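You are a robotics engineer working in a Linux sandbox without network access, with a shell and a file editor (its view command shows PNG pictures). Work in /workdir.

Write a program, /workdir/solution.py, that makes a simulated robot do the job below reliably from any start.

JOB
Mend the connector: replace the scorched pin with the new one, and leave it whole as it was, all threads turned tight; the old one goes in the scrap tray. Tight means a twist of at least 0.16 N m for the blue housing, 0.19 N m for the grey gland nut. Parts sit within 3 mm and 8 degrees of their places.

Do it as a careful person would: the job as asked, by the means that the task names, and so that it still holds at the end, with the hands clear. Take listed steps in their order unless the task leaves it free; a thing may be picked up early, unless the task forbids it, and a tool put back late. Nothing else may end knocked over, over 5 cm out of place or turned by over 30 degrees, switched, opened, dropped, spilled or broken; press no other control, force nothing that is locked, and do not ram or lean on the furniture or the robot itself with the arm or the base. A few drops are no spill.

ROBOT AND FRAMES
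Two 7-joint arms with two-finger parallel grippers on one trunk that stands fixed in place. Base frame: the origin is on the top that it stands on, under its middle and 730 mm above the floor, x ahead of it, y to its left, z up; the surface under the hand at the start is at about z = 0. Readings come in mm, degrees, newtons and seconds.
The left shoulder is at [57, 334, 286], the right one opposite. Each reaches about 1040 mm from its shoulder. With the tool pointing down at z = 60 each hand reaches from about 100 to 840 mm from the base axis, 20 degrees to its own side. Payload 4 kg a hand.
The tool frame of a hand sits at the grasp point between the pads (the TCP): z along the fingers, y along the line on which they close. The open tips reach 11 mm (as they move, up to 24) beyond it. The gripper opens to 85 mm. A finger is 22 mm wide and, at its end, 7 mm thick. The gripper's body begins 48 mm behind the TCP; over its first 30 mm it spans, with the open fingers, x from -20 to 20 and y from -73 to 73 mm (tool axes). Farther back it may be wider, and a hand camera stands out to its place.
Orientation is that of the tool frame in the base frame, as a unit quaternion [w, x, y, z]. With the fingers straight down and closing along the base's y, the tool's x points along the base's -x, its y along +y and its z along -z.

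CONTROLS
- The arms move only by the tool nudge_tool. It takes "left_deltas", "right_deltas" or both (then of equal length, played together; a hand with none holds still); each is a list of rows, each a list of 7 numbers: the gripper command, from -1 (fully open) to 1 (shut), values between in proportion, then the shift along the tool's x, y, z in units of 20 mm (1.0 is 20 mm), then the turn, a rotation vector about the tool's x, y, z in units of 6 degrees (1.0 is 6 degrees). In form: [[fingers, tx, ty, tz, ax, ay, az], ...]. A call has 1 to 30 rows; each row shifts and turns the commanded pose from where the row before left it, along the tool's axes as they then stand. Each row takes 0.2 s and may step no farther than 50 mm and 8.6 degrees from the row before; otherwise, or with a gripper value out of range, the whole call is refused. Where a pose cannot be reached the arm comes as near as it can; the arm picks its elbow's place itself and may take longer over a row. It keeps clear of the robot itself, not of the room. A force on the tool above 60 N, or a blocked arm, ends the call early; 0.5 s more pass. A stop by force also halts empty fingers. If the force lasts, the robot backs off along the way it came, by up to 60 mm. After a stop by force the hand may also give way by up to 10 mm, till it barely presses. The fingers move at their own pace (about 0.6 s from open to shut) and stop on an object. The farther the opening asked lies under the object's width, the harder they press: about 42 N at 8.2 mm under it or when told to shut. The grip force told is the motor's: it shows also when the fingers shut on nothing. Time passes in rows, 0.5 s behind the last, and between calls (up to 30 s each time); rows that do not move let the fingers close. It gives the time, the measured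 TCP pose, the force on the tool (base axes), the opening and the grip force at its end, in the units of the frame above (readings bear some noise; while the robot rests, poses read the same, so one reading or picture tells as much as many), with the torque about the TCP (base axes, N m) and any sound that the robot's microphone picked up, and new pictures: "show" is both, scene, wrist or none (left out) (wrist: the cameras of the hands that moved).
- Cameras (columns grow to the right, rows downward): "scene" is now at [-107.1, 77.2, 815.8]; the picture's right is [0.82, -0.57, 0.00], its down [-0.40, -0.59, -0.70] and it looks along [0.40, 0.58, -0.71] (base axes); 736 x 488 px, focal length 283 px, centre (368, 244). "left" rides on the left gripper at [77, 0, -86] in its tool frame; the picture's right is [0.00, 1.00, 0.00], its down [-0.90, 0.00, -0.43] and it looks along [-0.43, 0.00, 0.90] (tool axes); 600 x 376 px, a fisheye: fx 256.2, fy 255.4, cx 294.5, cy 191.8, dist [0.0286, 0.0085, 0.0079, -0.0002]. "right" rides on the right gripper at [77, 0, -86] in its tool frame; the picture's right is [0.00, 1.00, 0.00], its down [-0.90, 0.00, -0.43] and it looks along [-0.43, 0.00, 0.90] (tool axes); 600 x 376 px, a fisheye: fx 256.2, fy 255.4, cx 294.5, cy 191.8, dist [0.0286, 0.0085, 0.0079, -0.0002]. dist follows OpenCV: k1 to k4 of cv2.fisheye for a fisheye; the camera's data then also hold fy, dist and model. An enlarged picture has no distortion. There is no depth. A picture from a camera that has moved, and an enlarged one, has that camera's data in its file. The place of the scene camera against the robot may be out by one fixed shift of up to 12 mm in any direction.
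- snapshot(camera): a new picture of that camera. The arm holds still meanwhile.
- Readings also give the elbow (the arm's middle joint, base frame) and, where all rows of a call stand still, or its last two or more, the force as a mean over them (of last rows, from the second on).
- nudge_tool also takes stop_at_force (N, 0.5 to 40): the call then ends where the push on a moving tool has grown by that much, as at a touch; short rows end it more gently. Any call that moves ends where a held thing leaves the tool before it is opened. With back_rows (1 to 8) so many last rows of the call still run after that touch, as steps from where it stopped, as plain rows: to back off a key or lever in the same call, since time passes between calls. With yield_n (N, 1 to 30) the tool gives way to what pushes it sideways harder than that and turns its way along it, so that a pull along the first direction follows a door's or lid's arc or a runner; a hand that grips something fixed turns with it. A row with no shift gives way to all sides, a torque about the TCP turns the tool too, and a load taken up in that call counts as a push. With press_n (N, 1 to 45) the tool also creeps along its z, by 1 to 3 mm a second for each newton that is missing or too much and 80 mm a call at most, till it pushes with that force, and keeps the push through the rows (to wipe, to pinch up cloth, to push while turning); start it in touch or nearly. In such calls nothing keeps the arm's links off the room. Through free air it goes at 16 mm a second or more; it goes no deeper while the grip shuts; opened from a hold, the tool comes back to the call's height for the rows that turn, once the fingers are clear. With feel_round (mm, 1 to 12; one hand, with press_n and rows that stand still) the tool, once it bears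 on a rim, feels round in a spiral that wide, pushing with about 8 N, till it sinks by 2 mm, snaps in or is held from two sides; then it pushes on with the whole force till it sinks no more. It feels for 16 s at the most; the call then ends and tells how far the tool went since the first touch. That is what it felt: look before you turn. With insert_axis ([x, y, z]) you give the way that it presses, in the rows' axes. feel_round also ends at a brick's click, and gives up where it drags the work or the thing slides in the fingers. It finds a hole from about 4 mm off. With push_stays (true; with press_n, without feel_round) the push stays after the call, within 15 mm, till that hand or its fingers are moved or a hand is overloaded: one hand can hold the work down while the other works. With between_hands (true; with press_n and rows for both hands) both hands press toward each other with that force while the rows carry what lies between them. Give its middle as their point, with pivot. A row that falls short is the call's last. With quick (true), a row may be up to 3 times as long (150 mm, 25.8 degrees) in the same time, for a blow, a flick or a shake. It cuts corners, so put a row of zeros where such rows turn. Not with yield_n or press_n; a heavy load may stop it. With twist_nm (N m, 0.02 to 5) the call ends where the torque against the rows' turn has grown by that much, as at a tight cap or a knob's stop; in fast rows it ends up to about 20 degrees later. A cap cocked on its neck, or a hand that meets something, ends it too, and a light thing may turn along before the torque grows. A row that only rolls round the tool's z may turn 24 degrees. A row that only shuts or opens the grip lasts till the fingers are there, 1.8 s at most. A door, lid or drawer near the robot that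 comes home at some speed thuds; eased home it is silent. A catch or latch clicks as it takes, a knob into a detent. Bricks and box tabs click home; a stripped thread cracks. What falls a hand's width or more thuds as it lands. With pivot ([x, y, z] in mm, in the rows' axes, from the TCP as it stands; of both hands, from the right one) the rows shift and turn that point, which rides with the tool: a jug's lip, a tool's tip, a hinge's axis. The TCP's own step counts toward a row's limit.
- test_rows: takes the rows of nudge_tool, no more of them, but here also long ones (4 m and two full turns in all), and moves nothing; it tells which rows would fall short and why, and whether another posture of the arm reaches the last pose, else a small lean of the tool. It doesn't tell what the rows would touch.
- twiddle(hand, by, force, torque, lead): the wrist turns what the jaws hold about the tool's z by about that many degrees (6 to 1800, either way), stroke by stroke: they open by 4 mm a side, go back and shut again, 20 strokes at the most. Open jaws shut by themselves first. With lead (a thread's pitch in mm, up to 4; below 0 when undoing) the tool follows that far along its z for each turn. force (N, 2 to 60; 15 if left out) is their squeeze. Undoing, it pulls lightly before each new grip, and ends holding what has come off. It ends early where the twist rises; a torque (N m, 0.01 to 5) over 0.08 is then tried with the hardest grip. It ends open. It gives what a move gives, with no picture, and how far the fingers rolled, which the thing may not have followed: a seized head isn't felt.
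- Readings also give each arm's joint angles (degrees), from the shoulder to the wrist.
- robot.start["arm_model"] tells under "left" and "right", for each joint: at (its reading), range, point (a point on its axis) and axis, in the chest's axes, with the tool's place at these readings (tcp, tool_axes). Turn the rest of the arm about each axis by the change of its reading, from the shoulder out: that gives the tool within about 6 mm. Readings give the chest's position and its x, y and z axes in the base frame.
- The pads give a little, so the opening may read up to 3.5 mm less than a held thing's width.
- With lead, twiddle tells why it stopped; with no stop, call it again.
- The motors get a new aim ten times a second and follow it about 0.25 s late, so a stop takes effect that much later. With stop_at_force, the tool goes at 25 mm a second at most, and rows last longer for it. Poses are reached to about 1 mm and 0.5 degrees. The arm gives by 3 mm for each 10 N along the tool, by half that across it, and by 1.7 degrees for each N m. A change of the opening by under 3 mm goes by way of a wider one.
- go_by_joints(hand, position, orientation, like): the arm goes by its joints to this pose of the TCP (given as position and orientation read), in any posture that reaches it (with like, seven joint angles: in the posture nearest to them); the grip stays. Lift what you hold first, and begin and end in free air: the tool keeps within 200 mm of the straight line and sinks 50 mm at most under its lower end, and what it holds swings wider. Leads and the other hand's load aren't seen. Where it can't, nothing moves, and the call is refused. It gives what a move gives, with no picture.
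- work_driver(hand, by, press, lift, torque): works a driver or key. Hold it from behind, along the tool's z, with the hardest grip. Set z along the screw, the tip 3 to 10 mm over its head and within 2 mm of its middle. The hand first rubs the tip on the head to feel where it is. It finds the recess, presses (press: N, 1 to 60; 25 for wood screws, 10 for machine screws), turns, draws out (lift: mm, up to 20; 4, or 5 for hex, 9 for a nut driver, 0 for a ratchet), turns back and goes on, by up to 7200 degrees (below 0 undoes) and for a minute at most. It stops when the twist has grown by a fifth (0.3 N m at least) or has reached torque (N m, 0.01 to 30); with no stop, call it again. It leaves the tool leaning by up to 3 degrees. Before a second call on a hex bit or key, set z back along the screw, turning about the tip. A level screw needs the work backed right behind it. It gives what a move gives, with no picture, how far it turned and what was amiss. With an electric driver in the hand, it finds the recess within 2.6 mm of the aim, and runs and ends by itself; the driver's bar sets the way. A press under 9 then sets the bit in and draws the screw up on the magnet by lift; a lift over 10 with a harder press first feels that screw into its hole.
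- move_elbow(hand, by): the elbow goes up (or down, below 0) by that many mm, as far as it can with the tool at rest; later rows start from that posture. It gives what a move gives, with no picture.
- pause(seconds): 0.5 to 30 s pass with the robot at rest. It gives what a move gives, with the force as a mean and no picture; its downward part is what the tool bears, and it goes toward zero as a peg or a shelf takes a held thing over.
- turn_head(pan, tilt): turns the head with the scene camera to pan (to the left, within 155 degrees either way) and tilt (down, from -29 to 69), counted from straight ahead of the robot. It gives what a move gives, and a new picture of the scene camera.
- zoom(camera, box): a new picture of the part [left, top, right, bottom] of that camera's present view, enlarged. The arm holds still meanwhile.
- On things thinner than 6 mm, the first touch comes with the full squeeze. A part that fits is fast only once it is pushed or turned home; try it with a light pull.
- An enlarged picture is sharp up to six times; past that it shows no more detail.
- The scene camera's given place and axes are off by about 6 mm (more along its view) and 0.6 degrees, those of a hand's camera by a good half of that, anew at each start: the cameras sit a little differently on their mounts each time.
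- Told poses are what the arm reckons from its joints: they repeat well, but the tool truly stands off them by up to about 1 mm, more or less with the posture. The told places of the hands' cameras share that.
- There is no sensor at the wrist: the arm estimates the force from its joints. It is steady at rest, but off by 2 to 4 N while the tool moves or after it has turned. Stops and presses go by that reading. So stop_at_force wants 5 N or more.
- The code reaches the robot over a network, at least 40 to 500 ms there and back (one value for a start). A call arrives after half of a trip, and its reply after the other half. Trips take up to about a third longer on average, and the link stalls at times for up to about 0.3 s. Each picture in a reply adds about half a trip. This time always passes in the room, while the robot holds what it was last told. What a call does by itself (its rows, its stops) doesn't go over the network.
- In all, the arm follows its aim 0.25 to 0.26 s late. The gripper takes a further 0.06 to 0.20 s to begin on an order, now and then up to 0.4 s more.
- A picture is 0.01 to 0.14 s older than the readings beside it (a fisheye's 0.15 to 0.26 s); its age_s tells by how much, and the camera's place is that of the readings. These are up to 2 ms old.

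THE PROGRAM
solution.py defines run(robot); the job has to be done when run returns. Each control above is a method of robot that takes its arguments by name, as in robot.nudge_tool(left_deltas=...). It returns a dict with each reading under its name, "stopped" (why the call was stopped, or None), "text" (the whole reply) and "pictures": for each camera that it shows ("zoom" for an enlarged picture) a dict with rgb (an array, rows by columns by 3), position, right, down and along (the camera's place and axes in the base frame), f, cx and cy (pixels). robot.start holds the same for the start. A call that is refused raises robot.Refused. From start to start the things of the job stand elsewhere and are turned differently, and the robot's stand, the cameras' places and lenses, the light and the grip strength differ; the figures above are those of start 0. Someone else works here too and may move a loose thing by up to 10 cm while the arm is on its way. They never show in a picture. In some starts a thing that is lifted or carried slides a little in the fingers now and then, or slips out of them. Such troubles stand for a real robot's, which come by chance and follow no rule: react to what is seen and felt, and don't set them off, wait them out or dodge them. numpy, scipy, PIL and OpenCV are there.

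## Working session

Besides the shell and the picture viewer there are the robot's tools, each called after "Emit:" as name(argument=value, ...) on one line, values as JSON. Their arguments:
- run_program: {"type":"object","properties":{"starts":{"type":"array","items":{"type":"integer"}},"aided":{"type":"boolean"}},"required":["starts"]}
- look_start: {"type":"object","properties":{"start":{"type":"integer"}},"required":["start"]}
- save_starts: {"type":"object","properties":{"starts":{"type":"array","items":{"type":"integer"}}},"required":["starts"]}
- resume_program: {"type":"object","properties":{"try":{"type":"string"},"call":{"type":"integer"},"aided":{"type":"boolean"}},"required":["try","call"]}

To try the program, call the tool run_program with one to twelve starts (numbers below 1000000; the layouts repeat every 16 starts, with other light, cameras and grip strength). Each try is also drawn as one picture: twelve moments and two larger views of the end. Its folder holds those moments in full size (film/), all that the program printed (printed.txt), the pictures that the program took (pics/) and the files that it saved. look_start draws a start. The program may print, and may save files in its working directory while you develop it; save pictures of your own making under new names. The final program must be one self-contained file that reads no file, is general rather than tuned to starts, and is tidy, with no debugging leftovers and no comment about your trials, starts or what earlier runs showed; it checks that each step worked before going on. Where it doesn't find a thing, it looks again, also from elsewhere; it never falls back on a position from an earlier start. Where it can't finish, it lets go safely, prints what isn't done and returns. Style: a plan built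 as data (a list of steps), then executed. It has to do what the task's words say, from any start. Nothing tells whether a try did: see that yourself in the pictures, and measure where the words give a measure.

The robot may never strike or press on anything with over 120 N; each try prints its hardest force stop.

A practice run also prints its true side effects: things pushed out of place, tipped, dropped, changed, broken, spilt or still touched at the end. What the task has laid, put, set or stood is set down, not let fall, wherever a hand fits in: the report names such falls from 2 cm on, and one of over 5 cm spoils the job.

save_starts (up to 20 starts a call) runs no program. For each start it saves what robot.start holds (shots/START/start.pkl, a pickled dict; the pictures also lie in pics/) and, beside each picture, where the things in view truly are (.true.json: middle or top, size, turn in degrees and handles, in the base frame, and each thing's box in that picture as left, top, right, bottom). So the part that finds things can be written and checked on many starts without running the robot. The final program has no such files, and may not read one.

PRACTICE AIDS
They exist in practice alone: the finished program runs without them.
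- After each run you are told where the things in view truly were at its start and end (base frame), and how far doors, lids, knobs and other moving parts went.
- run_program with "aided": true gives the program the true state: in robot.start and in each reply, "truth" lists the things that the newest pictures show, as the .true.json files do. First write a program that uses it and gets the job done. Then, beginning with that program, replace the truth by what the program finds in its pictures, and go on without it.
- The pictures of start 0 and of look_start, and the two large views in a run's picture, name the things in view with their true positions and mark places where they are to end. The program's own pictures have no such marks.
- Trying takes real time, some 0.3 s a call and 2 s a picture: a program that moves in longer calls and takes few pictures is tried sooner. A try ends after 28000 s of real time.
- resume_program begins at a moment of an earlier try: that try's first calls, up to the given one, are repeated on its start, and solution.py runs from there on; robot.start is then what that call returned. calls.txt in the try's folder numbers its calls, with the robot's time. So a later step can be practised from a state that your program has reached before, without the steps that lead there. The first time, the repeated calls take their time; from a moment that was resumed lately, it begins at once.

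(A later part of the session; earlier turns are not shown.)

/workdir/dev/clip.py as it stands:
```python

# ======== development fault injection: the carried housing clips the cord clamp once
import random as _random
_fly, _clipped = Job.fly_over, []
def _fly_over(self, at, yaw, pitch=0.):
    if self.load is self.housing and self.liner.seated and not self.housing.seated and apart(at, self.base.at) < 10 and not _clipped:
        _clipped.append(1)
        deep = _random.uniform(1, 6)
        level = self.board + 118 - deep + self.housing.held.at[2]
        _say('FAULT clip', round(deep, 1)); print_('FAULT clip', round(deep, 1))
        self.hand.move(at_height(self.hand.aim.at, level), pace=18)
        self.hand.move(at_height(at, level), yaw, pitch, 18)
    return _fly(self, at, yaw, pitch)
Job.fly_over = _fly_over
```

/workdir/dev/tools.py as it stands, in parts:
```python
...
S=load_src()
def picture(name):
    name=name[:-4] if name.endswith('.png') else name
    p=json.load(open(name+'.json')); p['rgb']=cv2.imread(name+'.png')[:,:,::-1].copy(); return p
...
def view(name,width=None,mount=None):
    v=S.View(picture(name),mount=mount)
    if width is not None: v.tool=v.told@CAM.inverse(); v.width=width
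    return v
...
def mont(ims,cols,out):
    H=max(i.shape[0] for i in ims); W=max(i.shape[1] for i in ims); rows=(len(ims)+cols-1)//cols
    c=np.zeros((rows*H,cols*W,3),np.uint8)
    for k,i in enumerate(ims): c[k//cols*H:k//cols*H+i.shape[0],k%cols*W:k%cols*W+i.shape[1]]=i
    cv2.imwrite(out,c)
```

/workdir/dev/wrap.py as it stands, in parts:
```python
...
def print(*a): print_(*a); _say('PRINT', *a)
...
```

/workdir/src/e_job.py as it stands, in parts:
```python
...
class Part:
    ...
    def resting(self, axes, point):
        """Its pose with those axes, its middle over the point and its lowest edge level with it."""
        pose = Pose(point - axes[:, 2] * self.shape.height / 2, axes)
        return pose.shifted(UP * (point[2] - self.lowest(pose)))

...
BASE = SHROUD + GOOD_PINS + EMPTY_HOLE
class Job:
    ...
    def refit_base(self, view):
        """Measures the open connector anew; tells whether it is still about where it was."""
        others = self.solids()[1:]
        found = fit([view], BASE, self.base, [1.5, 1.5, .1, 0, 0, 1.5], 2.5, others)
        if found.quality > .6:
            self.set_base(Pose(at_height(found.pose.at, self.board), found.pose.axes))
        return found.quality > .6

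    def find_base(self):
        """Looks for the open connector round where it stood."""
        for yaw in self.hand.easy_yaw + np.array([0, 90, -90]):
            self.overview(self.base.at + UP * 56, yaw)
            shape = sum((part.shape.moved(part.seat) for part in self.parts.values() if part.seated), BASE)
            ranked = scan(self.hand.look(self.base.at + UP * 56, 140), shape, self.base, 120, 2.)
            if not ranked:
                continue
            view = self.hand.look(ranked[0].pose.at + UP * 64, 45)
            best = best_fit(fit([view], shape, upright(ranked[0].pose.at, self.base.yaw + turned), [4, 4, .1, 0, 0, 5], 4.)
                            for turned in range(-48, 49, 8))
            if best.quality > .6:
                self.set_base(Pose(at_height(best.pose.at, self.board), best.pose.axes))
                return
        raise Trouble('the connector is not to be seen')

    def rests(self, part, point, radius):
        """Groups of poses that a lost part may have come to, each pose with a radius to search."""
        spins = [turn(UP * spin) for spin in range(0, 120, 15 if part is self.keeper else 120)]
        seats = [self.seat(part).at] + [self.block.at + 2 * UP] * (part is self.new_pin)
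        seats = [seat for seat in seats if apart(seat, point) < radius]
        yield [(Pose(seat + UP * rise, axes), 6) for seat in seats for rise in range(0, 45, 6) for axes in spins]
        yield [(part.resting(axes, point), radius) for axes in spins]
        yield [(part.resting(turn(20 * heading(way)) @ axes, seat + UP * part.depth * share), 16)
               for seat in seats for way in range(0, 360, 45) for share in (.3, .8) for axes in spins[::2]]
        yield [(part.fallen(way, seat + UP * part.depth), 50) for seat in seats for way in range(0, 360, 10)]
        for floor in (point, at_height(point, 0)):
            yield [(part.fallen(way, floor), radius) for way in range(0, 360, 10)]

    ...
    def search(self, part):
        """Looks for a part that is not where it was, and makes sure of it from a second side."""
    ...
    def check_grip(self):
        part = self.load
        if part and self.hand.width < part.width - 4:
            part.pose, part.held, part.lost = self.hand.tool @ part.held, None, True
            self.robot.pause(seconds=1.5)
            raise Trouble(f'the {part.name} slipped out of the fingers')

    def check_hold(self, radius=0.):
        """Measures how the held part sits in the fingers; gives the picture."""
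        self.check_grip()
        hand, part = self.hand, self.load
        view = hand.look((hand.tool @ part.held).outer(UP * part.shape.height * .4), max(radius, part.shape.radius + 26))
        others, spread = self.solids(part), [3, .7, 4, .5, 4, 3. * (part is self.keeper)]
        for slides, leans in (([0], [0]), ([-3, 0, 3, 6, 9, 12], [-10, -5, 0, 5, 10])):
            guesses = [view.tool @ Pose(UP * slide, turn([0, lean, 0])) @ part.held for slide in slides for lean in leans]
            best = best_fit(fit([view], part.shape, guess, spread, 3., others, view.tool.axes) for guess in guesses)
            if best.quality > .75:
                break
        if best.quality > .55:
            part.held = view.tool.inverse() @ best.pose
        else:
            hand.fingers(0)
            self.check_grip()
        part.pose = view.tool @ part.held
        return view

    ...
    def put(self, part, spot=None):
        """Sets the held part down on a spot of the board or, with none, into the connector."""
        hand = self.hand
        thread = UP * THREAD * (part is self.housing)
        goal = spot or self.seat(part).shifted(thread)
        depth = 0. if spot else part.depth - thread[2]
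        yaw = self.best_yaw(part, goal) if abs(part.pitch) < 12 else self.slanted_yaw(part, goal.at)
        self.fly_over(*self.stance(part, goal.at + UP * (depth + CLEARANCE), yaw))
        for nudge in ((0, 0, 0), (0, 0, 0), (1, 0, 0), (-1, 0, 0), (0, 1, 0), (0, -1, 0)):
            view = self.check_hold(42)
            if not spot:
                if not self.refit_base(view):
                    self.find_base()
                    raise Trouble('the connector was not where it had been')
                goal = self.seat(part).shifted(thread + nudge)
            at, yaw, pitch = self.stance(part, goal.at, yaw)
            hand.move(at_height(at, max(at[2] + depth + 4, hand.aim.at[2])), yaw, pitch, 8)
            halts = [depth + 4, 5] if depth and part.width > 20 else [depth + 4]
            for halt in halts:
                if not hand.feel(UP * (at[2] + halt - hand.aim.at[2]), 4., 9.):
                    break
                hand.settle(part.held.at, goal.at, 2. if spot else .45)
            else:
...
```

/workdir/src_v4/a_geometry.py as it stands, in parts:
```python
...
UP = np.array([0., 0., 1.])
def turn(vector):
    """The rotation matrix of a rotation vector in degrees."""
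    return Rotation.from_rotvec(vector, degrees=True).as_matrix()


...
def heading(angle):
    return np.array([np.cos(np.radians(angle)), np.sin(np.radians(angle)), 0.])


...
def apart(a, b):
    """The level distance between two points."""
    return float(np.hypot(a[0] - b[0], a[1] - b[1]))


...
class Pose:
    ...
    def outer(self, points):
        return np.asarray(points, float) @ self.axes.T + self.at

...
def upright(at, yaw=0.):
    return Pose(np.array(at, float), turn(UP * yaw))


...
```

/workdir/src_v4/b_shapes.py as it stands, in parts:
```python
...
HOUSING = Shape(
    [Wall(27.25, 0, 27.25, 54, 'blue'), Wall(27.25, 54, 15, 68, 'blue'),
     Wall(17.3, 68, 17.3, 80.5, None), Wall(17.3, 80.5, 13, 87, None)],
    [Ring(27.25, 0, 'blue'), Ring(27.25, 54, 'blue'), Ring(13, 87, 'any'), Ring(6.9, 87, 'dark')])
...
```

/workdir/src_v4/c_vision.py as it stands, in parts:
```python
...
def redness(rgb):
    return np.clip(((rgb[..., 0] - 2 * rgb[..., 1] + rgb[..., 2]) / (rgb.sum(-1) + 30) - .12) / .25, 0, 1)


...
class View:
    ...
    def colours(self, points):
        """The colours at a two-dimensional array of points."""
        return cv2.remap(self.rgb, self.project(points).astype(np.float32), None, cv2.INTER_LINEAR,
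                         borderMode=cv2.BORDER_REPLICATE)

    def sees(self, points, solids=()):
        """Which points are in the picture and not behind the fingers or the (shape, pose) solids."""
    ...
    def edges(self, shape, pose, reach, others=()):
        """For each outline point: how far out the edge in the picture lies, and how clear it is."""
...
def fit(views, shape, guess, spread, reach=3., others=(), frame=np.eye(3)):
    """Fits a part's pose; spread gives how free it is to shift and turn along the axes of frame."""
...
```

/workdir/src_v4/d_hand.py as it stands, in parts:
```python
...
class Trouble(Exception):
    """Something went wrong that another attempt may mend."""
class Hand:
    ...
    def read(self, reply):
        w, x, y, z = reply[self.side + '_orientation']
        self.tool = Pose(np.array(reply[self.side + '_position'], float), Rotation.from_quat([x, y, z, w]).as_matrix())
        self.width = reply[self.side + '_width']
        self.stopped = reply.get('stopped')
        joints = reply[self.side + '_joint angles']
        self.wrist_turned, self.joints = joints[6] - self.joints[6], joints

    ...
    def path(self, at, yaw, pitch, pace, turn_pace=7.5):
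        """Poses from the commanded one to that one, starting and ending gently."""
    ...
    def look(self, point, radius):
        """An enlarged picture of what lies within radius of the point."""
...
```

```bash
cd /workdir && grep -n -i "left the\|leaves the\|slipped\|thud" runs/0[0-3]*/log.txt | grep -v "runs/03[0-3]\|runs/02[6-9]" | cut -c1-260 | head -30; echo; for d in runs/02[6-9]* runs/03[0-3]*; do grep -c FAULT $d/log.txt | tr '\n' ' '; done; echo; grep -n "FAULT clip" -A8 runs/036_start37/log.txt | cut -c1-200;  grep -n "FAULT clip" -A8 runs/036_start12/log.txt | cut -c1-200
```

```text
runs/013_start6/log.txt:199:     >> stopped in row 10 (left hand): the held thing left the tool; the commanded pose is now the measured one
runs/016_start12/log.txt:33:     >> stopped in row 2 (left hand): the held thing left the tool; the commanded pose is now the measured one
runs/016_start12/log.txt:69:     >> heard: thud
runs/016_start13/log.txt:209:     >> heard: thud, thud, thud
runs/017_start3/log.txt:110:     >> stopped in row 7 (left hand): the held thing left the tool; the commanded pose is now the measured one
runs/034_start31/log.txt:138:#108 feel<take<scrap t=220 p=[401.6, 560.5, 138.5] yaw=-104 pit=-0.3 f=[0.0, -0.0, -0.0] w=0.0 j=[-33, 26, 1, -40] stopped in row 9 (left hand): the held thing left the tool
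runs/034_start31/log.txt:140:PRINT lay the scorched pin in the scrap tray: the scorched pin slipped out of the fingers

1 1 1 1 8 8 8 8 5 6 5 8 2 2 2 2 1 1 1 1 1 1 1 1 1 1 1 1 5 3 2 5 4 4 
277:FAULT clip 1.6
278-#215 move<_fly_over<put<install t=384 p=[511.5, 659.3, 176.0] yaw=-184 pit=-0.1 f=[-0.0, -1.0, -2.0] w=54.0 j=[113, -52, 118, 11] 
279-#216 move<_fly_over<put<install t=387 p=[397.0, 548.9, 175.8] yaw=-184 pit=-0.1 f=[-3.0, -1.0, -0.0] w=54.0 j=[99, -37, 111, 0] 
280-#217 move<fly_over<_fly_over<put<install t=389 p=[397.0, 549.2, 214.9] yaw=-184 pit=-0.1 f=[-0.0, -0.0, -1.0] w=54.0 j=[97, -34, 107, 3] 
281-#218 look<check_hold<put<install zoom 
282-      fit HOUSING x1 q=0.92 at=[398.1, 549.4, 164.3] yaw=-134.0 lean=0.5 hand=[1.4, 0.5, 50.8]
283-      fit BASE x1 q=0.86 at=[398.7, 549.3, 9.8] yaw=77.7 lean=0.0 hand=[2.9, -0.6, 205.4]
284-#219 move<put<install t=390 p=[397.0, 549.1, 214.7] yaw=-184 pit=-0.1 f=[-1.0, -0.0, -2.0] w=54.0 j=[97, -34, 107, 3] 
285-#220 feel<put<install t=393 p=[396.5, 548.5, 181.6] yaw=-184 pit=-0.1 f=[-2.0, -0.0, 1.0] w=54.0 j=[99, -37, 110, 0] 
269:FAULT clip 2.5
270-#210 move<_fly_over<put<install t=367 p=[484.4, 665.2, 175.9] yaw=-134 pit=-0.0 f=[-0.0, -1.0, -2.0] w=53.2 j=[-29, 37, 16, 1] 
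271-#211 move<_fly_over<put<install t=370 p=[401.0, 545.4, 175.9] yaw=-134 pit=-0.0 f=[1.0, 1.0, -0.0] w=53.2 j=[-20, 21, 16, -5] 
272-#212 move<fly_over<_fly_over<put<install t=372 p=[401.1, 545.3, 214.9] yaw=-134 pit=0.0 f=[-0.0, 0.0, -2.0] w=53.2 j=[-19, 18, 17, -6] 
273-#213 look<check_hold<put<install zoom 
274-      fit HOUSING x1 q=0.90 at=[401.5, 545.6, 163.5] yaw=-84.6 lean=0.9 hand=[1.4, -0.9, 51.5]
275-      fit BASE x1 q=0.80 at=[399.4, 546.9, 9.7] yaw=73.7 lean=0.0 hand=[1.3, -3.2, 205.3]
276-#214 move<put<install t=373 p=[398.6, 545.0, 214.6] yaw=-134 pit=-0.0 f=[0.0, 0.0, -2.0] w=53.2 j=[-19, 18, 17, -6] 
277-#215 feel<put<install t=375 p=[399.4, 545.2, 182.9] yaw=-134 pit=-0.0 f=[-1.0, -1.0, 0.0] w=53.2 j=[-20, 20, 16, -5] 
```

```bash
cd /workdir && cat dev/tools.py; ls runs/036_start37/pics | tail -30; grep -n "LOCATE\|SUSPECTS" runs/036_start2/log.txt | head -30 | cut -c1-250
```

```text
import sys, json, glob, os, cv2, numpy as np
sys.path.insert(0,'/workdir')
def load_src(files=None):
    g={'__name__':'sol'}
    import types
    m=types.ModuleType('sol'); sys.modules['sol']=m
    src=''.join(open(f).read() for f in (files or sorted(glob.glob('/workdir/src/*.py')))); src=src.replace("- lopsided)","- lopsided*globals().get('LOP',1))")
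    exec(compile(src,'sol','exec'),m.__dict__)
    return m
S=load_src()
def picture(name):
    name=name[:-4] if name.endswith('.png') else name
    p=json.load(open(name+'.json')); p['rgb']=cv2.imread(name+'.png')[:,:,::-1].copy(); return p
CAM=S.Pose(np.array([77.,0,-86]),np.array([[0,1,0],[-.9,0,-.43],[-.43,0,.9]]).T)
u,_,vt=np.linalg.svd(CAM.axes); CAM.axes=u@vt
def view(name,width=None,mount=None):
    v=S.View(picture(name),mount=mount)
    if width is not None: v.tool=v.told@CAM.inverse(); v.width=width
    return v
def draw(v,items,out=None,scale=1.,reach=1.):
    im=cv2.resize(np.ascontiguousarray(v.picture['rgb'][:,:,::-1]),None,fx=scale,fy=scale,interpolation=cv2.INTER_CUBIC)
    for it in items:
        sh,po=it[:2]; ot=it[2] if len(it)>2 else ()
        P,A,g,w=v.edges(sh,po,reach,ot)
        for p,gg,ww in zip(v.project(P),g,w):
            c=(0,255,0) if abs(gg)<.4 and ww>.5 else ((0,255,255) if ww>.5 else (255,0,255))
            cv2.circle(im,tuple(int(x) for x in (p+.5)*scale*16-8),16,c,-1,cv2.LINE_AA,4)
    if out: cv2.imwrite(out,im)
    return im
def mont(ims,cols,out):
    H=max(i.shape[0] for i in ims); W=max(i.shape[1] for i in ims); rows=(len(ims)+cols-1)//cols
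    c=np.zeros((rows*H,cols*W,3),np.uint8)
    for k,i in enumerate(ims): c[k//cols*H:k//cols*H+i.shape[0],k%cols*W:k%cols*W+i.shape[1]]=i
    cv2.imwrite(out,c)
223_zoom.json
223_zoom.png
226_zoom.json
226_zoom.png
233_zoom.json
233_zoom.png
236_zoom.json
236_zoom.png
240_zoom.json
240_zoom.png
246_zoom.json
246_zoom.png
251_zoom.json
251_zoom.png
257_zoom.json
257_zoom.png
259_zoom.json
259_zoom.png
272_zoom.json
272_zoom.png
275_zoom.json
275_zoom.png
279_zoom.json
279_zoom.png
310_zoom.json
310_zoom.png
312_zoom.json
312_zoom.png
321_zoom.json
321_zoom.png
355:   SUSPECTS LINER 8 [404.0, 621.0, 123.0] L0 w0 | [400.0, 618.0, 105.0] L0 w0 | [402.0, 623.0, 135.0] L0 w0 | [402.0, 623.0, 147.0] L0 w0 0s
364:   SUSPECTS LINER 1 [502.0, 521.0, 32.0] L0 w0 | [368.0, 563.0, 32.0] L0 w0 | [264.0, 572.0, 32.0] L0 w0 | [288.0, 554.0, 32.0] L0 w0 0s
373:   SUSPECTS LINER 16 [414.0, 633.0, 129.0] L20 w90 | [410.0, 635.0, 118.0] L20 w-0 | [394.0, 608.0, 118.0] L20 w-135 | [394.0, 611.0, 129.0] L20 w-135 | [401.0, 608.0, 129.0] L20 w-90 0s
384:   SUSPECTS LINER 36 [410.0, 613.0, 126.0] L90 w-40 | [395.0, 620.0, 126.0] L90 w160 | [399.0, 611.0, 126.0] L90 w-120 | [392.0, 613.0, 126.0] L90 w180 | [419.0, 626.0, 126.0] L90 w-40 2s
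395:   SUSPECTS LINER 36 [499.0, 512.0, 31.0] L90 w-150 | [510.0, 517.0, 31.0] L90 w10 | [370.0, 543.0, 31.0] L90 w100 | [262.0, 561.0, 31.0] L90 w-30 | [357.0, 566.0, 31.0] L90 w-170 8s
406:   SUSPECTS LINER 36 [499.0, 505.0, 21.0] L90 w-150 | [353.0, 563.0, 21.0] L90 w-150 | [368.0, 537.0, 21.0] L90 w100 | [364.0, 556.0, 21.0] L90 w-90 | [335.0, 561.0, 21.0] L90 w10 8s
419:   SUSPECTS LINER 8 [393.0, 616.0, 123.0] L0 w0 | [395.0, 614.0, 105.0] L0 w0 | [393.0, 614.0, 135.0] L0 w0 | [393.0, 614.0, 147.0] L0 w0 0s
428:   SUSPECTS LINER 1 [401.0, 585.0, 32.0] L0 w0 | [419.0, 583.0, 32.0] L0 w0 | [488.0, 517.0, 32.0] L0 w0 | [386.0, 621.0, 32.0] L0 w0 0s
437:   SUSPECTS LINER 16 [383.0, 602.0, 118.0] L20 w135 | [383.0, 606.0, 129.0] L20 w135 | [385.0, 608.0, 129.0] L20 w-45 | [390.0, 606.0, 118.0] L20 w-45 | [383.0, 619.0, 118.0] L20 w180 0s
448:   SUSPECTS LINER 36 [381.0, 618.0, 126.0] L90 w-10 | [388.0, 604.0, 126.0] L90 w-50 | [379.0, 607.0, 126.0] L90 w-60 | [384.0, 609.0, 126.0] L90 w-20 | [388.0, 620.0, 126.0] L90 w40 2s
459:   SUSPECTS LINER 36 [495.0, 503.0, 31.0] L90 w-120 | [499.0, 517.0, 31.0] L90 w50 | [499.0, 503.0, 31.0] L90 w-40 | [419.0, 583.0, 31.0] L90 w-10 | [499.0, 510.0, 31.0] L90 w30 8s
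470:   SUSPECTS LINER 36 [499.0, 499.0, 21.0] L90 w-120 | [424.0, 581.0, 21.0] L90 w-10 | [424.0, 577.0, 21.0] L90 w-60 | [426.0, 583.0, 21.0] L90 w30 | [408.0, 574.0, 21.0] L90 w-110 9s
483:   LOCATE LINER q=0.22 mid=[387.4, 621.8, 105.2] lean=22 way=-177
486:   SUSPECTS LINER 8 [402.0, 612.0, 105.0] L0 w0 | [400.0, 612.0, 117.0] L0 w0 | [395.0, 612.0, 129.0] L0 w0 0s
493:   SUSPECTS LINER 1 [182.0, 716.0, 32.0] L0 w0 | [226.0, 705.0, 32.0] L0 w0 | [379.0, 608.0, 32.0] L0 w0 | [499.0, 508.0, 32.0] L0 w0 1s
502:   SUSPECTS LINER 16 [407.0, 602.0, 118.0] L20 w-90 | [392.0, 604.0, 118.0] L20 w180 | [394.0, 602.0, 129.0] L20 w180 | [405.0, 602.0, 118.0] L20 w90 | [405.0, 602.0, 129.0] L20 w-90 0s
513:   SUSPECTS LINER 36 [399.0, 600.0, 126.0] L90 w110 | [395.0, 598.0, 126.0] L90 w130 | [399.0, 593.0, 126.0] L90 w160 | [395.0, 589.0, 126.0] L90 w-140 | [403.0, 604.0, 126.0] L90 w60 2s
524:   SUSPECTS LINER 36 [195.0, 716.0, 31.0] L90 w70 | [219.0, 710.0, 31.0] L90 w110 | [479.0, 796.0, 31.0] L90 w160 | [222.0, 701.0, 31.0] L90 w-70 | [182.0, 716.0, 31.0] L90 w150 19s
535:   SUSPECTS LINER 36 [208.0, 712.0, 21.0] L90 w70 | [184.0, 716.0, 21.0] L90 w160 | [193.0, 716.0, 21.0] L90 w80 | [479.0, 796.0, 21.0] L90 w-150 | [215.0, 705.0, 21.0] L90 w-20 24s
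548:   LOCATE LINER q=0.18 mid=[404.3, 599.3, 123.0] lean=26 way=-63
551:   SUSPECTS LINER 8 [404.0, 614.0, 123.0] L0 w0 | [404.0, 612.0, 135.0] L0 w0 | [398.0, 612.0, 111.0] L0 w0 | [404.0, 612.0, 147.0] L0 w0 0s
560:   SUSPECTS LINER 1 [252.0, 790.0, 32.0] L0 w0 | [350.0, 599.0, 32.0] L0 w0 | [570.0, 443.0, 32.0] L0 w0 | [506.0, 514.0, 32.0] L0 w0 | [359.0, 592.0, 32.0] L0 w0 1s
571:   SUSPECTS LINER 16 [396.0, 602.0, 118.0] L20 w-135 | [399.0, 604.0, 129.0] L20 w-135 | [392.0, 606.0, 118.0] L20 w180 | [403.0, 602.0, 129.0] L20 w45 | [399.0, 602.0, 118.0] L20 w45 0s
582:   SUSPECTS LINER 36 [403.0, 597.0, 126.0] L90 w-80 | [397.0, 604.0, 126.0] L90 w-160 | [412.0, 597.0, 126.0] L90 w-70 | [406.0, 609.0, 126.0] L90 w120 | [401.0, 600.0, 126.0] L90 w-140 2s
593:   SUSPECTS LINER 36 [224.0, 497.0, 31.0] L90 w130 | [561.0, 457.0, 31.0] L90 w-70 | [252.0, 794.0, 31.0] L90 w60 | [564.0, 457.0, 31.0] L90 w-40 | [239.0, 788.0, 31.0] L90 w-130 20s
604:   SUSPECTS LINER 36 [222.0, 501.0, 21.0] L90 w120 | [564.0, 452.0, 21.0] L90 w-50 | [226.0, 492.0, 21.0] L90 w-150 | [250.0, 796.0, 21.0] L90 w60 | [564.0, 450.0, 21.0] L90 w-90 26s
619:   SUSPECTS LINER 8 [404.0, 621.0, 123.0] L0 w0 | [400.0, 618.0, 105.0] L0 w0 | [402.0, 623.0, 135.0] L0 w0 | [398.0, 614.0, 129.0] L0 w0 | [402.0, 623.0, 147.0] L0 w0 0s
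630:   SUSPECTS LINER 1 [368.0, 563.0, 32.0] L0 w0 | [502.0, 521.0, 32.0] L0 w0 | [264.0, 572.0, 32.0] L0 w0 | [404.0, 608.0, 32.0] L0 w0 0s
639:   SUSPECTS LINER 16 [414.0, 635.0, 129.0] L20 w90 | [410.0, 635.0, 118.0] L20 w-0 | [394.0, 608.0, 118.0] L20 w-135 | [394.0, 613.0, 129.0] L20 w-135 | [410.0, 630.0, 118.0] L20 w-90 0s
650:   SUSPECTS LINER 36 [410.0, 613.0, 126.0] L90 w-40 | [395.0, 620.0, 126.0] L90 w160 | [395.0, 611.0, 126.0] L90 w-130 | [392.0, 613.0, 126.0] L90 w180 | [419.0, 626.0, 126.0] L90 w-40 2s
```

```bash
cd /workdir && grep -n "zoom" runs/036_start37/calls.txt | sed -n 28,50p | cut -c1-160; for s in 37 12 2 7; do grep -n "FAULT clip" -A6 runs/036_start$s/log.txt | grep "look<" | cut -c1-60; done; head -5 runs/036_start37/calls.txt | cut -c1-200; ls runs/036_start37/pics | head -8
```

```text
131:131 259.8 s zoom
137:137 267.8 s zoom
140:140 273.5 s zoom
147:147 286.1 s zoom
150:150 289.4 s zoom
154:154 296.5 s zoom
163:163 308.4 s zoom
166:166 313.9 s zoom
171:171 320.3 s zoom
173:173 321.7 s zoom
178:178 328.0 s zoom
181:181 331.1 s zoom
185:185 337.1 s zoom
192:192 348.6 s zoom
195:195 354.2 s zoom
201:201 362.6 s zoom
204:204 366.1 s zoom
208:208 370.9 s zoom
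214:214 381.3 s zoom
218:218 389.1 s zoom
224:224 398.8 s zoom
226:226 401.9 s zoom
238:238 416.9 s zoom
281-#218 look<check_hold<put<install zoom 
273-#213 look<check_hold<put<install zoom 
268-#208 look<check_hold<put<install zoom 
262-#202 look<check_hold<put<install zoom 
1 1.0 s nudge_tool
2 3.9 s nudge_tool
3 10.6 s nudge_tool
4 14.2 s nudge_tool
5 14.4 s snapshot
000_left.json
000_left.png
000_right.json
000_right.png
000_scene.json
000_scene.png
006_left.json
006_left.png
```

```bash
cd /workdir && cat > tmp/picof.py <<'EOF'
import sys,re,glob,os
def pic_of(run, call):
    "the picture file of that call number"
    calls=[l.split() for l in open(run+'/calls.txt')]
    shots=[int(c[0]) for c in calls if c[-1] in('zoom','snapshot','turn_head')]
    files=sorted((f for f in glob.glob(run+'/pics/*.png') if not os.path.basename(f).startswith('000')), key=lambda f:int(os.path.basename(f).split('_')[0]))
    assert len(files)==len(shots),(len(files),len(shots))
    return files[shots.index(call)]
EOF
python3 - <<'EOF'
import sys; sys.path[:0]=['/workdir/dev','/workdir/tmp']
from tools import *; from picof import pic_of
ims=[]
for s,c in ((37,218),(12,213),(2,208),(7,202)):
    f=pic_of(f'/workdir/runs/036_start{s}',c); print(f); ims.append(cv2.resize(cv2.imread(f),(450,450)))
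ims.append(cv2.resize(cv2.imread(pic_of('/workdir/runs/035_start37',197)),(450,450)))
ims.append(cv2.resize(cv2.imread(pic_of('/workdir/runs/035_start37',205)),(450,450)))
mont(ims,3,'/workdir/tmp/m.png')
EOF
```

```text
/workdir/runs/036_start37/pics/251_zoom.png
/workdir/runs/036_start12/pics/248_zoom.png
/workdir/runs/036_start2/pics/242_zoom.png
/workdir/runs/036_start7/pics/235_zoom.png
```

View /workdir/tmp/m.png

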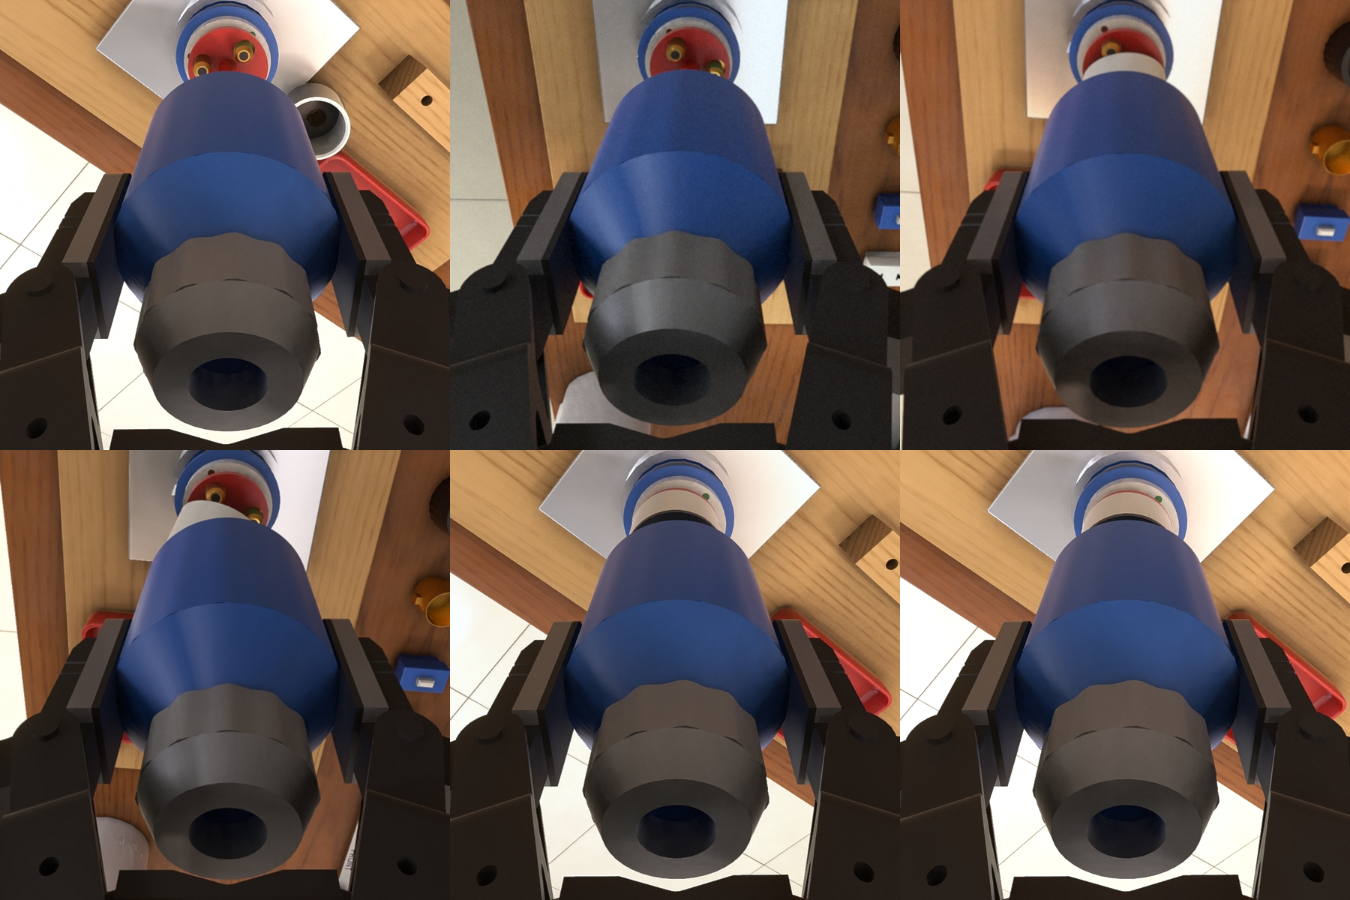

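```bash
cd /workdir && cat > tmp/under.py <<'EOF'
import sys,re,ast; sys.path[:0]=['/workdir/dev','/workdir/tmp']
from tools import *; from picof import pic_of
for run in sorted(glob.glob('/workdir/runs/03[4-9]_*')):
    L=open(run+'/log.txt').read().split('\n'); step=''; out=[]
    for i,l in enumerate(L):
        if 'CAL' in l:
            a=[ast.literal_eval(x) for x in re.findall(r'\[[^\]]*\]',l)]; mount=S.Pose(np.array(a[0]),S.turn(a[1]))
        if l.startswith('STEP'): step=l[5:]; n=0
        m=re.match(r'#(\d+) look<check_hold<put<install',l)
        if m and 'fit BASE' in L[i+2] and ('housing' in step or 'liner' in step) and n<2:
            n+=1
            def pose(t):
                return S.upright(ast.literal_eval(re.search(r'at=(\[[^\]]*\])',t).group(1)),float(re.search(r'yaw=(\S+)',t).group(1)))
            held,base=pose(L[i+1]),pose(L[i+2]); hs=getattr(S,L[i+1].split()[1])
            v=view(pic_of(run,int(m.group(1))),54 if hs is S.HOUSING else 42,mount)
            others=[(S.BASE,base),(hs,held)]
            if hs is S.HOUSING: sh,po=S.LINER,base@S.Pose(S.UP*73); others.append((S.KEEPER,base@S.Pose(S.UP*68)))
            else: sh,po=S.KEEPER,base@S.Pose(S.UP*68)
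            f=S.fit([v],sh,po,[1.5,1.5,1,0,0,0],2.5,others)
            out.append(f"{'L' if sh is S.LINER else 'K'}{f.quality:.2f}({len(v.edges(sh,po,1,others)[0])},{S.apart(f.pose.at,po.at):.1f})")
    print(run[-11:],' '.join(out))
EOF
python3 tmp/under.py
```

```text
034_start30 K0.88(147,1.1) L0.85(126,1.8)
034_start31 K0.86(148,0.4) L0.75(124,0.5)
034_start32 K0.88(149,0.2) L0.74(128,1.5)
034_start33 K0.83(148,0.7) L0.67(117,1.1)
034_start34 K0.88(150,1.1) L0.74(108,1.8)
034_start35 K0.91(138,1.1) K0.90(135,1.2) L0.84(118,1.1)
034_start36 K0.86(149,0.4) L0.72(123,0.7)
034_start37 K0.86(141,1.4) L0.81(41,0.9) L0.63(88,1.2)
034_start38 K0.88(151,0.5) L0.82(129,0.5)
034_start39 K0.84(149,1.0) K0.85(136,0.7) L0.74(107,0.8)
034_start40 K0.80(148,0.3) L0.82(122,0.6)
034_start41 K0.87(145,1.3) L0.66(115,1.4)
035_start37 K0.91(143,1.0) L0.69(120,1.4) L0.79(106,1.5)
036_start12 K0.78(181,1.0) L0.40(152,1.2)
/036_start2 K0.76(176,1.7) L0.46(155,0.5) L0.46(127,0.5)
036_start37 K0.80(182,1.1) L0.42(158,0.5) L0.50(122,0.6)
/036_start7 K0.76(184,1.2) L0.35(159,0.9) L0.58(114,1.4)
```

```bash
cd /workdir && python3 - <<'EOF'
p='src/e_job.py'; s=open(p).read()
def rep(a,b):
    global s
    assert s.count(a)==1,(s.count(a),a)
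    s=s.replace(a,b)
rep('''    def check_hold(self, radius=0.):
        """Measures how the held part sits in the fingers; gives the picture."""
        self.check_grip()
        hand, part = self.hand, self.load
        view = hand.look((hand.tool @ part.held).outer(UP * part.shape.height * .4), max(radius, part.shape.radius + 26))
''','''    def check_hold(self, below=0.):
        """Measures how the held part sits in the fingers; gives the picture, which shows that much more below it."""
        self.check_grip()
        hand, part = self.hand, self.load
        middle = (hand.tool @ part.held).outer(UP * (part.shape.height * .4 - below / 2))
        view = hand.look(middle, part.shape.radius + 26 + below / 3)
''')
rep('''            view = self.check_hold(42)
            if not spot:
                if not self.refit_base(view):
                    self.find_base()
                    raise Trouble('the connector was not where it had been')
''','''            view = self.check_hold(0 if spot else 45)
            if not spot:
                if not self.refit_base(view):
                    self.find_base()
                    raise Trouble('the connector was not where it had been')
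                if part is self.housing and self.keeper_is_bare(view):
                    part.blocked = True
                    raise Trouble('the liner is no longer in its place')
''')
rep('''    def find_base(self):''','''    def keeper_is_bare(self, view):
        """Whether the keeper's red plate shows, which the liner should hide."""
        plate = self.keeper.pose.outer([17 * heading(angle) + UP * 5 for angle in range(0, 360, 10)])
        plate = plate[view.sees(plate, [(HOUSING, self.housing.pose)])]
        return len(plate) > 3 and redness(view.colours(plate[None])).mean() > .3

    def find_base(self):''')
rep('''        yield [(part.resting(turn(20 * heading(way)) @ axes, seat + UP * part.depth * share), 16)
               for seat in seats for way in range(0, 360, 45) for share in (.3, .8) for axes in spins[::2]]
''','''        for lean, shares, step in ((20, (.3, .8), 45), (45, (-.5, .2), 20)):
            yield [(part.resting(turn(lean * heading(way)) @ axes, seat + UP * part.depth * share), 16)
                   for seat in seats for way in range(0, 360, step) for share in shares for axes in spins[::2]]
''')
open(p,'w').write(s)
EOF
cat > tmp/bare.py <<'EOF'
import sys,re,ast; sys.path[:0]=['/workdir/dev','/workdir/tmp']
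from tools import *; from picof import pic_of
for run in sorted(glob.glob('/workdir/runs/03[4-9]_*')):
    L=open(run+'/log.txt').read().split('\n'); step=''; out=[]
    for i,l in enumerate(L):
        if 'CAL' in l:
            a=[ast.literal_eval(x) for x in re.findall(r'\[[^\]]*\]',l)]; mount=S.Pose(np.array(a[0]),S.turn(a[1]))
        if l.startswith('STEP'): step=l[5:]; n=0
        m=re.match(r'#(\d+) look<check_hold<put<install',l)
        if m and 'fit BASE' in L[i+2] and 'HOUSING' in L[i+1] and n<3:
            n+=1
            def pose(t):
                return S.upright(ast.literal_eval(re.search(r'at=(\[[^\]]*\])',t).group(1)),float(re.search(r'yaw=(\S+)',t).group(1)))
            held,base=pose(L[i+1]),pose(L[i+2])
            v=view(pic_of(run,int(m.group(1))),54,mount)
            plate=(base@S.Pose(S.UP*68)).outer([17*S.heading(a)+S.UP*5 for a in range(0,360,10)])
            plate=plate[v.sees(plate,[(S.HOUSING,held)])]
            out.append(f"{S.redness(v.colours(plate[None])).mean() if len(plate) else -1:.2f}({len(plate)})")
    print(run[-11:],' '.join(out))
EOF
python3 tmp/bare.py
```

```text
034_start30 0.00(18)
034_start31 0.00(18)
034_start32 0.00(18)
034_start33 0.00(16)
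034_start34 0.00(16)
034_start35 0.00(17)
034_start36 0.00(18)
034_start37 0.57(12) 0.62(14) 0.53(16)
034_start38 0.00(19)
034_start39 0.00(17)
034_start40 0.00(18)
034_start41 0.00(17)
035_start37 0.00(17) 0.00(16)
036_start12 0.57(23)
/036_start2 0.61(25) 0.84(19) 0.78(21)
036_start37 0.55(25) 0.62(20)
/036_start7 0.44(26) 0.72(19) 0.78(18)
```

```bash
cd /workdir && sed -i 's|part.shape.radius + 26 + below / 3|part.shape.radius + 26 + below / 4|; s|redness(view.colours(plate\[None\])).mean() > .3|redness(view.colours(plate[None])).mean() > .2|' src/e_job.py && sed -i 's/deep = _random.uniform(1, 6)/deep = _random.uniform(1, 2)/' dev/clip.py && echo "ATTEMPTS = 4" >> dev/clip.py && ./build.sh dev/wrap.py dev/clip.py
```

```text
1606 solution.py
```

Emit:
run_program(starts=[2,7,4,9])

```text
start 2: the program ran to its end; ended at 561 s after 321 calls; force stops 0; side effects: none; picture: runs/037_start2/film.png
truly, at the start (base frame, mm): new pin middle [354.0, 495.0, 43.0], turned -135.0 degrees; blue shroud middle [399.0, 619.0, 49.0], turned -135.0 degrees; blue housing middle [400.0, 619.0, 105.0], turned -135.0 degrees; grey gland nut middle [400.0, 619.0, 143.0], turned -135.0 degrees; scrap top [251.0, 541.0, 14.0], turned -135.0 degrees; switch bar leaflet middle [513.0, -32.0, 133.0], turned -135.0 degrees; frame rest middle [410.0, 71.0, 5.0], turned -135.0 degrees; white face plate middle [332.0, -7.0, 15.0], turned -135.0 degrees; black grid middle [488.0, 148.0, 15.0], turned -135.0 degrees; steel holder middle [400.0, 619.0, 28.0], turned -135.0 degrees; grey back box middle [347.0, 134.0, 13.0], turned -135.0 degrees; scrap tray middle [251.0, 541.0, 21.0], turned -135.0 degrees; repair work board middle [400.0, 619.0, 20.0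], turned -135.0 degrees; brass lamp shell middle [460.0, 452.0, 13.0], turned -135.0 degrees; blue switch module middle [417.0, 403.0, 13.0], turned -135.0 degrees; black skirt ring middle [509.0, 502.0, 14.0], turned -135.0 degrees
truly, at the end (base frame, mm): new pin middle [404.0, 630.0, 63.0], turned -135.0 degrees; blue pin middle [387.0, 615.0, 63.0], turned -137.0 degrees; green pin middle [409.0, 609.0, 63.0], turned -135.0 degrees; red pin keeper middle [400.0, 618.0, 92.0], turned -136.0 degrees; black cord clamp middle [398.0, 617.0, 119.0], turned -129.0 degrees; blue shroud middle [400.0, 619.0, 49.0], turned -136.0 degrees; blue housing middle [400.0, 618.0, 105.0], turned 153.0 degrees; grey gland nut middle [400.0, 618.0, 143.0], turned 153.0 degrees; scorched pin middle [251.0, 542.0, 19.0], turned 151.0 degrees; scrap top [250.0, 539.0, 14.0], turned -135.0 degrees; steel holder middle [400.0, 618.0, 28.0], turned -136.0 degrees; repair work board middle [400.0, 618.0, 20.0], turned -135.0 degrees; switch bar leaflet middle [513.0, -32.0, 133.0], turned -135.0 degrees; black skirt ring middle [509.0, 502.0, 14.0], turned -135.0 degrees; scrap tray middle [250.0, 539.0, 21.0], turned -135.0 degrees; brass lamp shell middle [460.0, 452.0, 13.0], turned -135.0 degrees
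FAULT clip 1.1
put back the housing: the liner is no longer in its place
The connector is mended and the scorched pin lies in the scrap tray.

start 7: the program ran to its end; ended at 587 s after 332 calls; force stops 0; side effects: none; picture: runs/037_start7/film.png
truly, at the start (base frame, mm): new pin middle [354.0, 424.0, 43.0], turned -135.0 degrees; black cord clamp middle [400.0, 548.0, 119.0], turned -135.0 degrees; blue shroud middle [399.0, 548.0, 49.0], turned -135.0 degrees; blue housing middle [400.0, 548.0, 105.0], turned -135.0 degrees; grey gland nut middle [400.0, 548.0, 143.0], turned -135.0 degrees; scrap top [251.0, 470.0, 14.0], turned -135.0 degrees; grey back box middle [346.0, 64.0, 13.0], turned -135.0 degrees; frame rest middle [410.0, 0.0, 5.0], turned -135.0 degrees; switch bar leaflet middle [513.0, -103.0, 133.0], turned -135.0 degrees; black grid middle [488.0, 78.0, 15.0], turned -135.0 degrees; steel holder middle [400.0, 548.0, 28.0], turned -135.0 degrees; white face plate middle [332.0, -78.0, 15.0], turned -135.0 degrees; black skirt ring middle [509.0, 431.0, 14.0], turned -135.0 degrees; repair work board middle [400.0, 548.0, 20.0], turned -135.0 degrees; red switch module middle [481.0, 184.0, 13.0], turned -135.0 degrees; brass lamp shell middle [460.0, 382.0, 13.0], turned -135.0 degrees
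truly, at the end (base frame, mm): new pin middle [402.0, 561.0, 63.0], turned -130.0 degrees; blue pin middle [386.0, 545.0, 63.0], turned -136.0 degrees; green pin middle [408.0, 539.0, 63.0], turned -137.0 degrees; red pin keeper middle [398.0, 548.0, 92.0], turned -135.0 degrees; black cord clamp middle [398.0, 548.0, 119.0], turned -124.0 degrees; blue shroud middle [399.0, 549.0, 49.0], turned -136.0 degrees; blue housing middle [399.0, 548.0, 105.0], turned 156.0 degrees; grey gland nut middle [399.0, 548.0, 143.0], turned 156.0 degrees; scorched pin middle [250.0, 474.0, 19.0], turned 145.0 degrees; scrap top [250.0, 469.0, 14.0], turned -135.0 degrees; steel holder middle [399.0, 548.0, 28.0], turned -136.0 degrees; grey back box middle [346.0, 64.0, 13.0], turned -135.0 degrees; repair work board middle [399.0, 548.0, 20.0], turned -135.0 degrees; frame rest middle [410.0, 0.0, 5.0], turned -135.0 degrees; switch bar leaflet middle [513.0, -103.0, 133.0], turned -135.0 degrees; black grid middle [488.0, 78.0, 15.0], turned -135.0 degrees
FAULT clip 1.7
put back the housing: the liner is no longer in its place
The connector is mended and the scorched pin lies in the scrap tray.

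start 4: the program ran to its end; ended at 793 s after 499 calls; force stops 0; side effects: none; picture: runs/037_start4/film.png
truly, at the start (base frame, mm): new pin middle [354.0, 424.0, 43.0], turned -135.0 degrees; black cord clamp middle [400.0, 548.0, 119.0], turned -135.0 degrees; blue shroud middle [399.0, 548.0, 49.0], turned -135.0 degrees; blue housing middle [400.0, 548.0, 105.0], turned -135.0 degrees; grey gland nut middle [400.0, 548.0, 143.0], turned -135.0 degrees; scrap top [251.0, 470.0, 14.0], turned -135.0 degrees; switch bar leaflet middle [513.0, -103.0, 133.0], turned -135.0 degrees; grey back box middle [346.0, 64.0, 13.0], turned -135.0 degrees; frame rest middle [410.0, 0.0, 5.0], turned -135.0 degrees; black grid middle [488.0, 78.0, 15.0], turned -135.0 degrees; white face plate middle [332.0, -78.0, 15.0], turned -135.0 degrees; steel holder middle [400.0, 548.0, 28.0], turned -135.0 degrees; repair work board middle [400.0, 548.0, 20.0], turned -135.0 degrees; black skirt ring middle [509.0, 431.0, 14.0], turned -135.0 degrees; cream dimmer knob middle [247.0, -71.0, 8.0], turned -135.0 degrees; red switch module middle [481.0, 184.0, 13.0], turned -135.0 degrees
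truly, at the end (base frame, mm): new pin middle [403.0, 560.0, 63.0], turned -137.0 degrees; blue pin middle [388.0, 544.0, 63.0], turned -135.0 degrees; green pin middle [410.0, 539.0, 63.0], turned -135.0 degrees; red pin keeper middle [401.0, 547.0, 92.0], turned -133.0 degrees; white liner middle [346.0, 494.0, 41.0], turned 42.0 degrees; black cord clamp middle [345.0, 489.0, 20.0], turned 85.0 degrees; blue shroud middle [400.0, 548.0, 49.0], turned -135.0 degrees; blue housing middle [512.0, 644.0, 49.0], turned 155.0 degrees; grey gland nut middle [512.0, 644.0, 87.0], turned 155.0 degrees; scorched pin middle [253.0, 473.0, 19.0], turned 147.0 degrees; scrap top [251.0, 470.0, 14.0], turned -135.0 degrees; steel holder middle [400.0, 548.0, 28.0], turned -135.0 degrees; repair work board middle [400.0, 548.0, 20.0], turned -135.0 degrees; switch bar leaflet middle [513.0, -103.0, 133.0], turned -135.0 degrees; black skirt ring middle [509.0, 431.0, 14.0], turned -135.0 degrees; grey back box middle [346.0, 64.0, 13.0], turned -135.0 degrees
FAULT clip 1.5
put back the housing: the liner is no longer in its place
put back the housing: the liner is not to be seen
put back the housing: the liner is not to be seen
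put back the housing: the liner is not to be seen
Not done: put back the housing; screw the housing tight; screw the gland nut tight

start 9: the program ran to its end; ended at 604 s after 329 calls; force stops 0; side effects: none; picture: runs/037_start9/film.png
truly, at the start (base frame, mm): new pin middle [354.0, 424.0, 43.0], turned -135.0 degrees; black cord clamp middle [400.0, 548.0, 119.0], turned -135.0 degrees; blue shroud middle [399.0, 548.0, 49.0], turned -135.0 degrees; blue housing middle [400.0, 548.0, 105.0], turned -135.0 degrees; grey gland nut middle [400.0, 548.0, 143.0], turned -135.0 degrees; scrap top [259.0, 457.0, 14.0], turned 0.0 degrees; switch bar leaflet middle [513.0, -103.0, 133.0], turned -135.0 degrees; grey back box middle [346.0, 64.0, 13.0], turned -135.0 degrees; frame rest middle [410.0, 0.0, 5.0], turned -135.0 degrees; black grid middle [488.0, 78.0, 15.0], turned -135.0 degrees; white face plate middle [332.0, -78.0, 15.0], turned -135.0 degrees; cream dimmer knob middle [247.0, -71.0, 8.0], turned -135.0 degrees; red switch module middle [481.0, 184.0, 13.0], turned -135.0 degrees; steel holder middle [400.0, 548.0, 28.0], turned -135.0 degrees; red rocker middle [209.0, -32.0, 6.0], turned -135.0 degrees; black skirt ring middle [509.0, 431.0, 14.0], turned -135.0 degrees
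truly, at the end (base frame, mm): new pin middle [404.0, 559.0, 63.0], turned -138.0 degrees; blue pin middle [387.0, 545.0, 63.0], turned -140.0 degrees; green pin middle [408.0, 537.0, 63.0], turned -140.0 degrees; black cord clamp middle [398.0, 546.0, 119.0], turned -157.0 degrees; blue shroud middle [399.0, 548.0, 49.0], turned -139.0 degrees; blue housing middle [399.0, 548.0, 105.0], turned 148.0 degrees; grey gland nut middle [399.0, 548.0, 143.0], turned 148.0 degrees; scorched pin middle [258.0, 453.0, 19.0], turned -100.0 degrees; scrap top [257.0, 456.0, 14.0], turned 0.0 degrees; steel holder middle [399.0, 548.0, 28.0], turned -139.0 degrees; repair work board middle [399.0, 547.0, 20.0], turned -135.0 degrees; switch bar leaflet middle [513.0, -103.0, 133.0], turned -135.0 degrees; grey back box middle [346.0, 64.0, 13.0], turned -135.0 degrees; frame rest middle [410.0, 0.0, 5.0], turned -135.0 degrees; black skirt ring middle [509.0, 431.0, 14.0], turned -135.0 degrees; black grid middle [488.0, 78.0, 15.0], turned -135.0 degrees
FAULT clip 1.9
put back the housing: the liner is no longer in its place
The connector is mended and the scorched pin lies in the scrap tray.
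```

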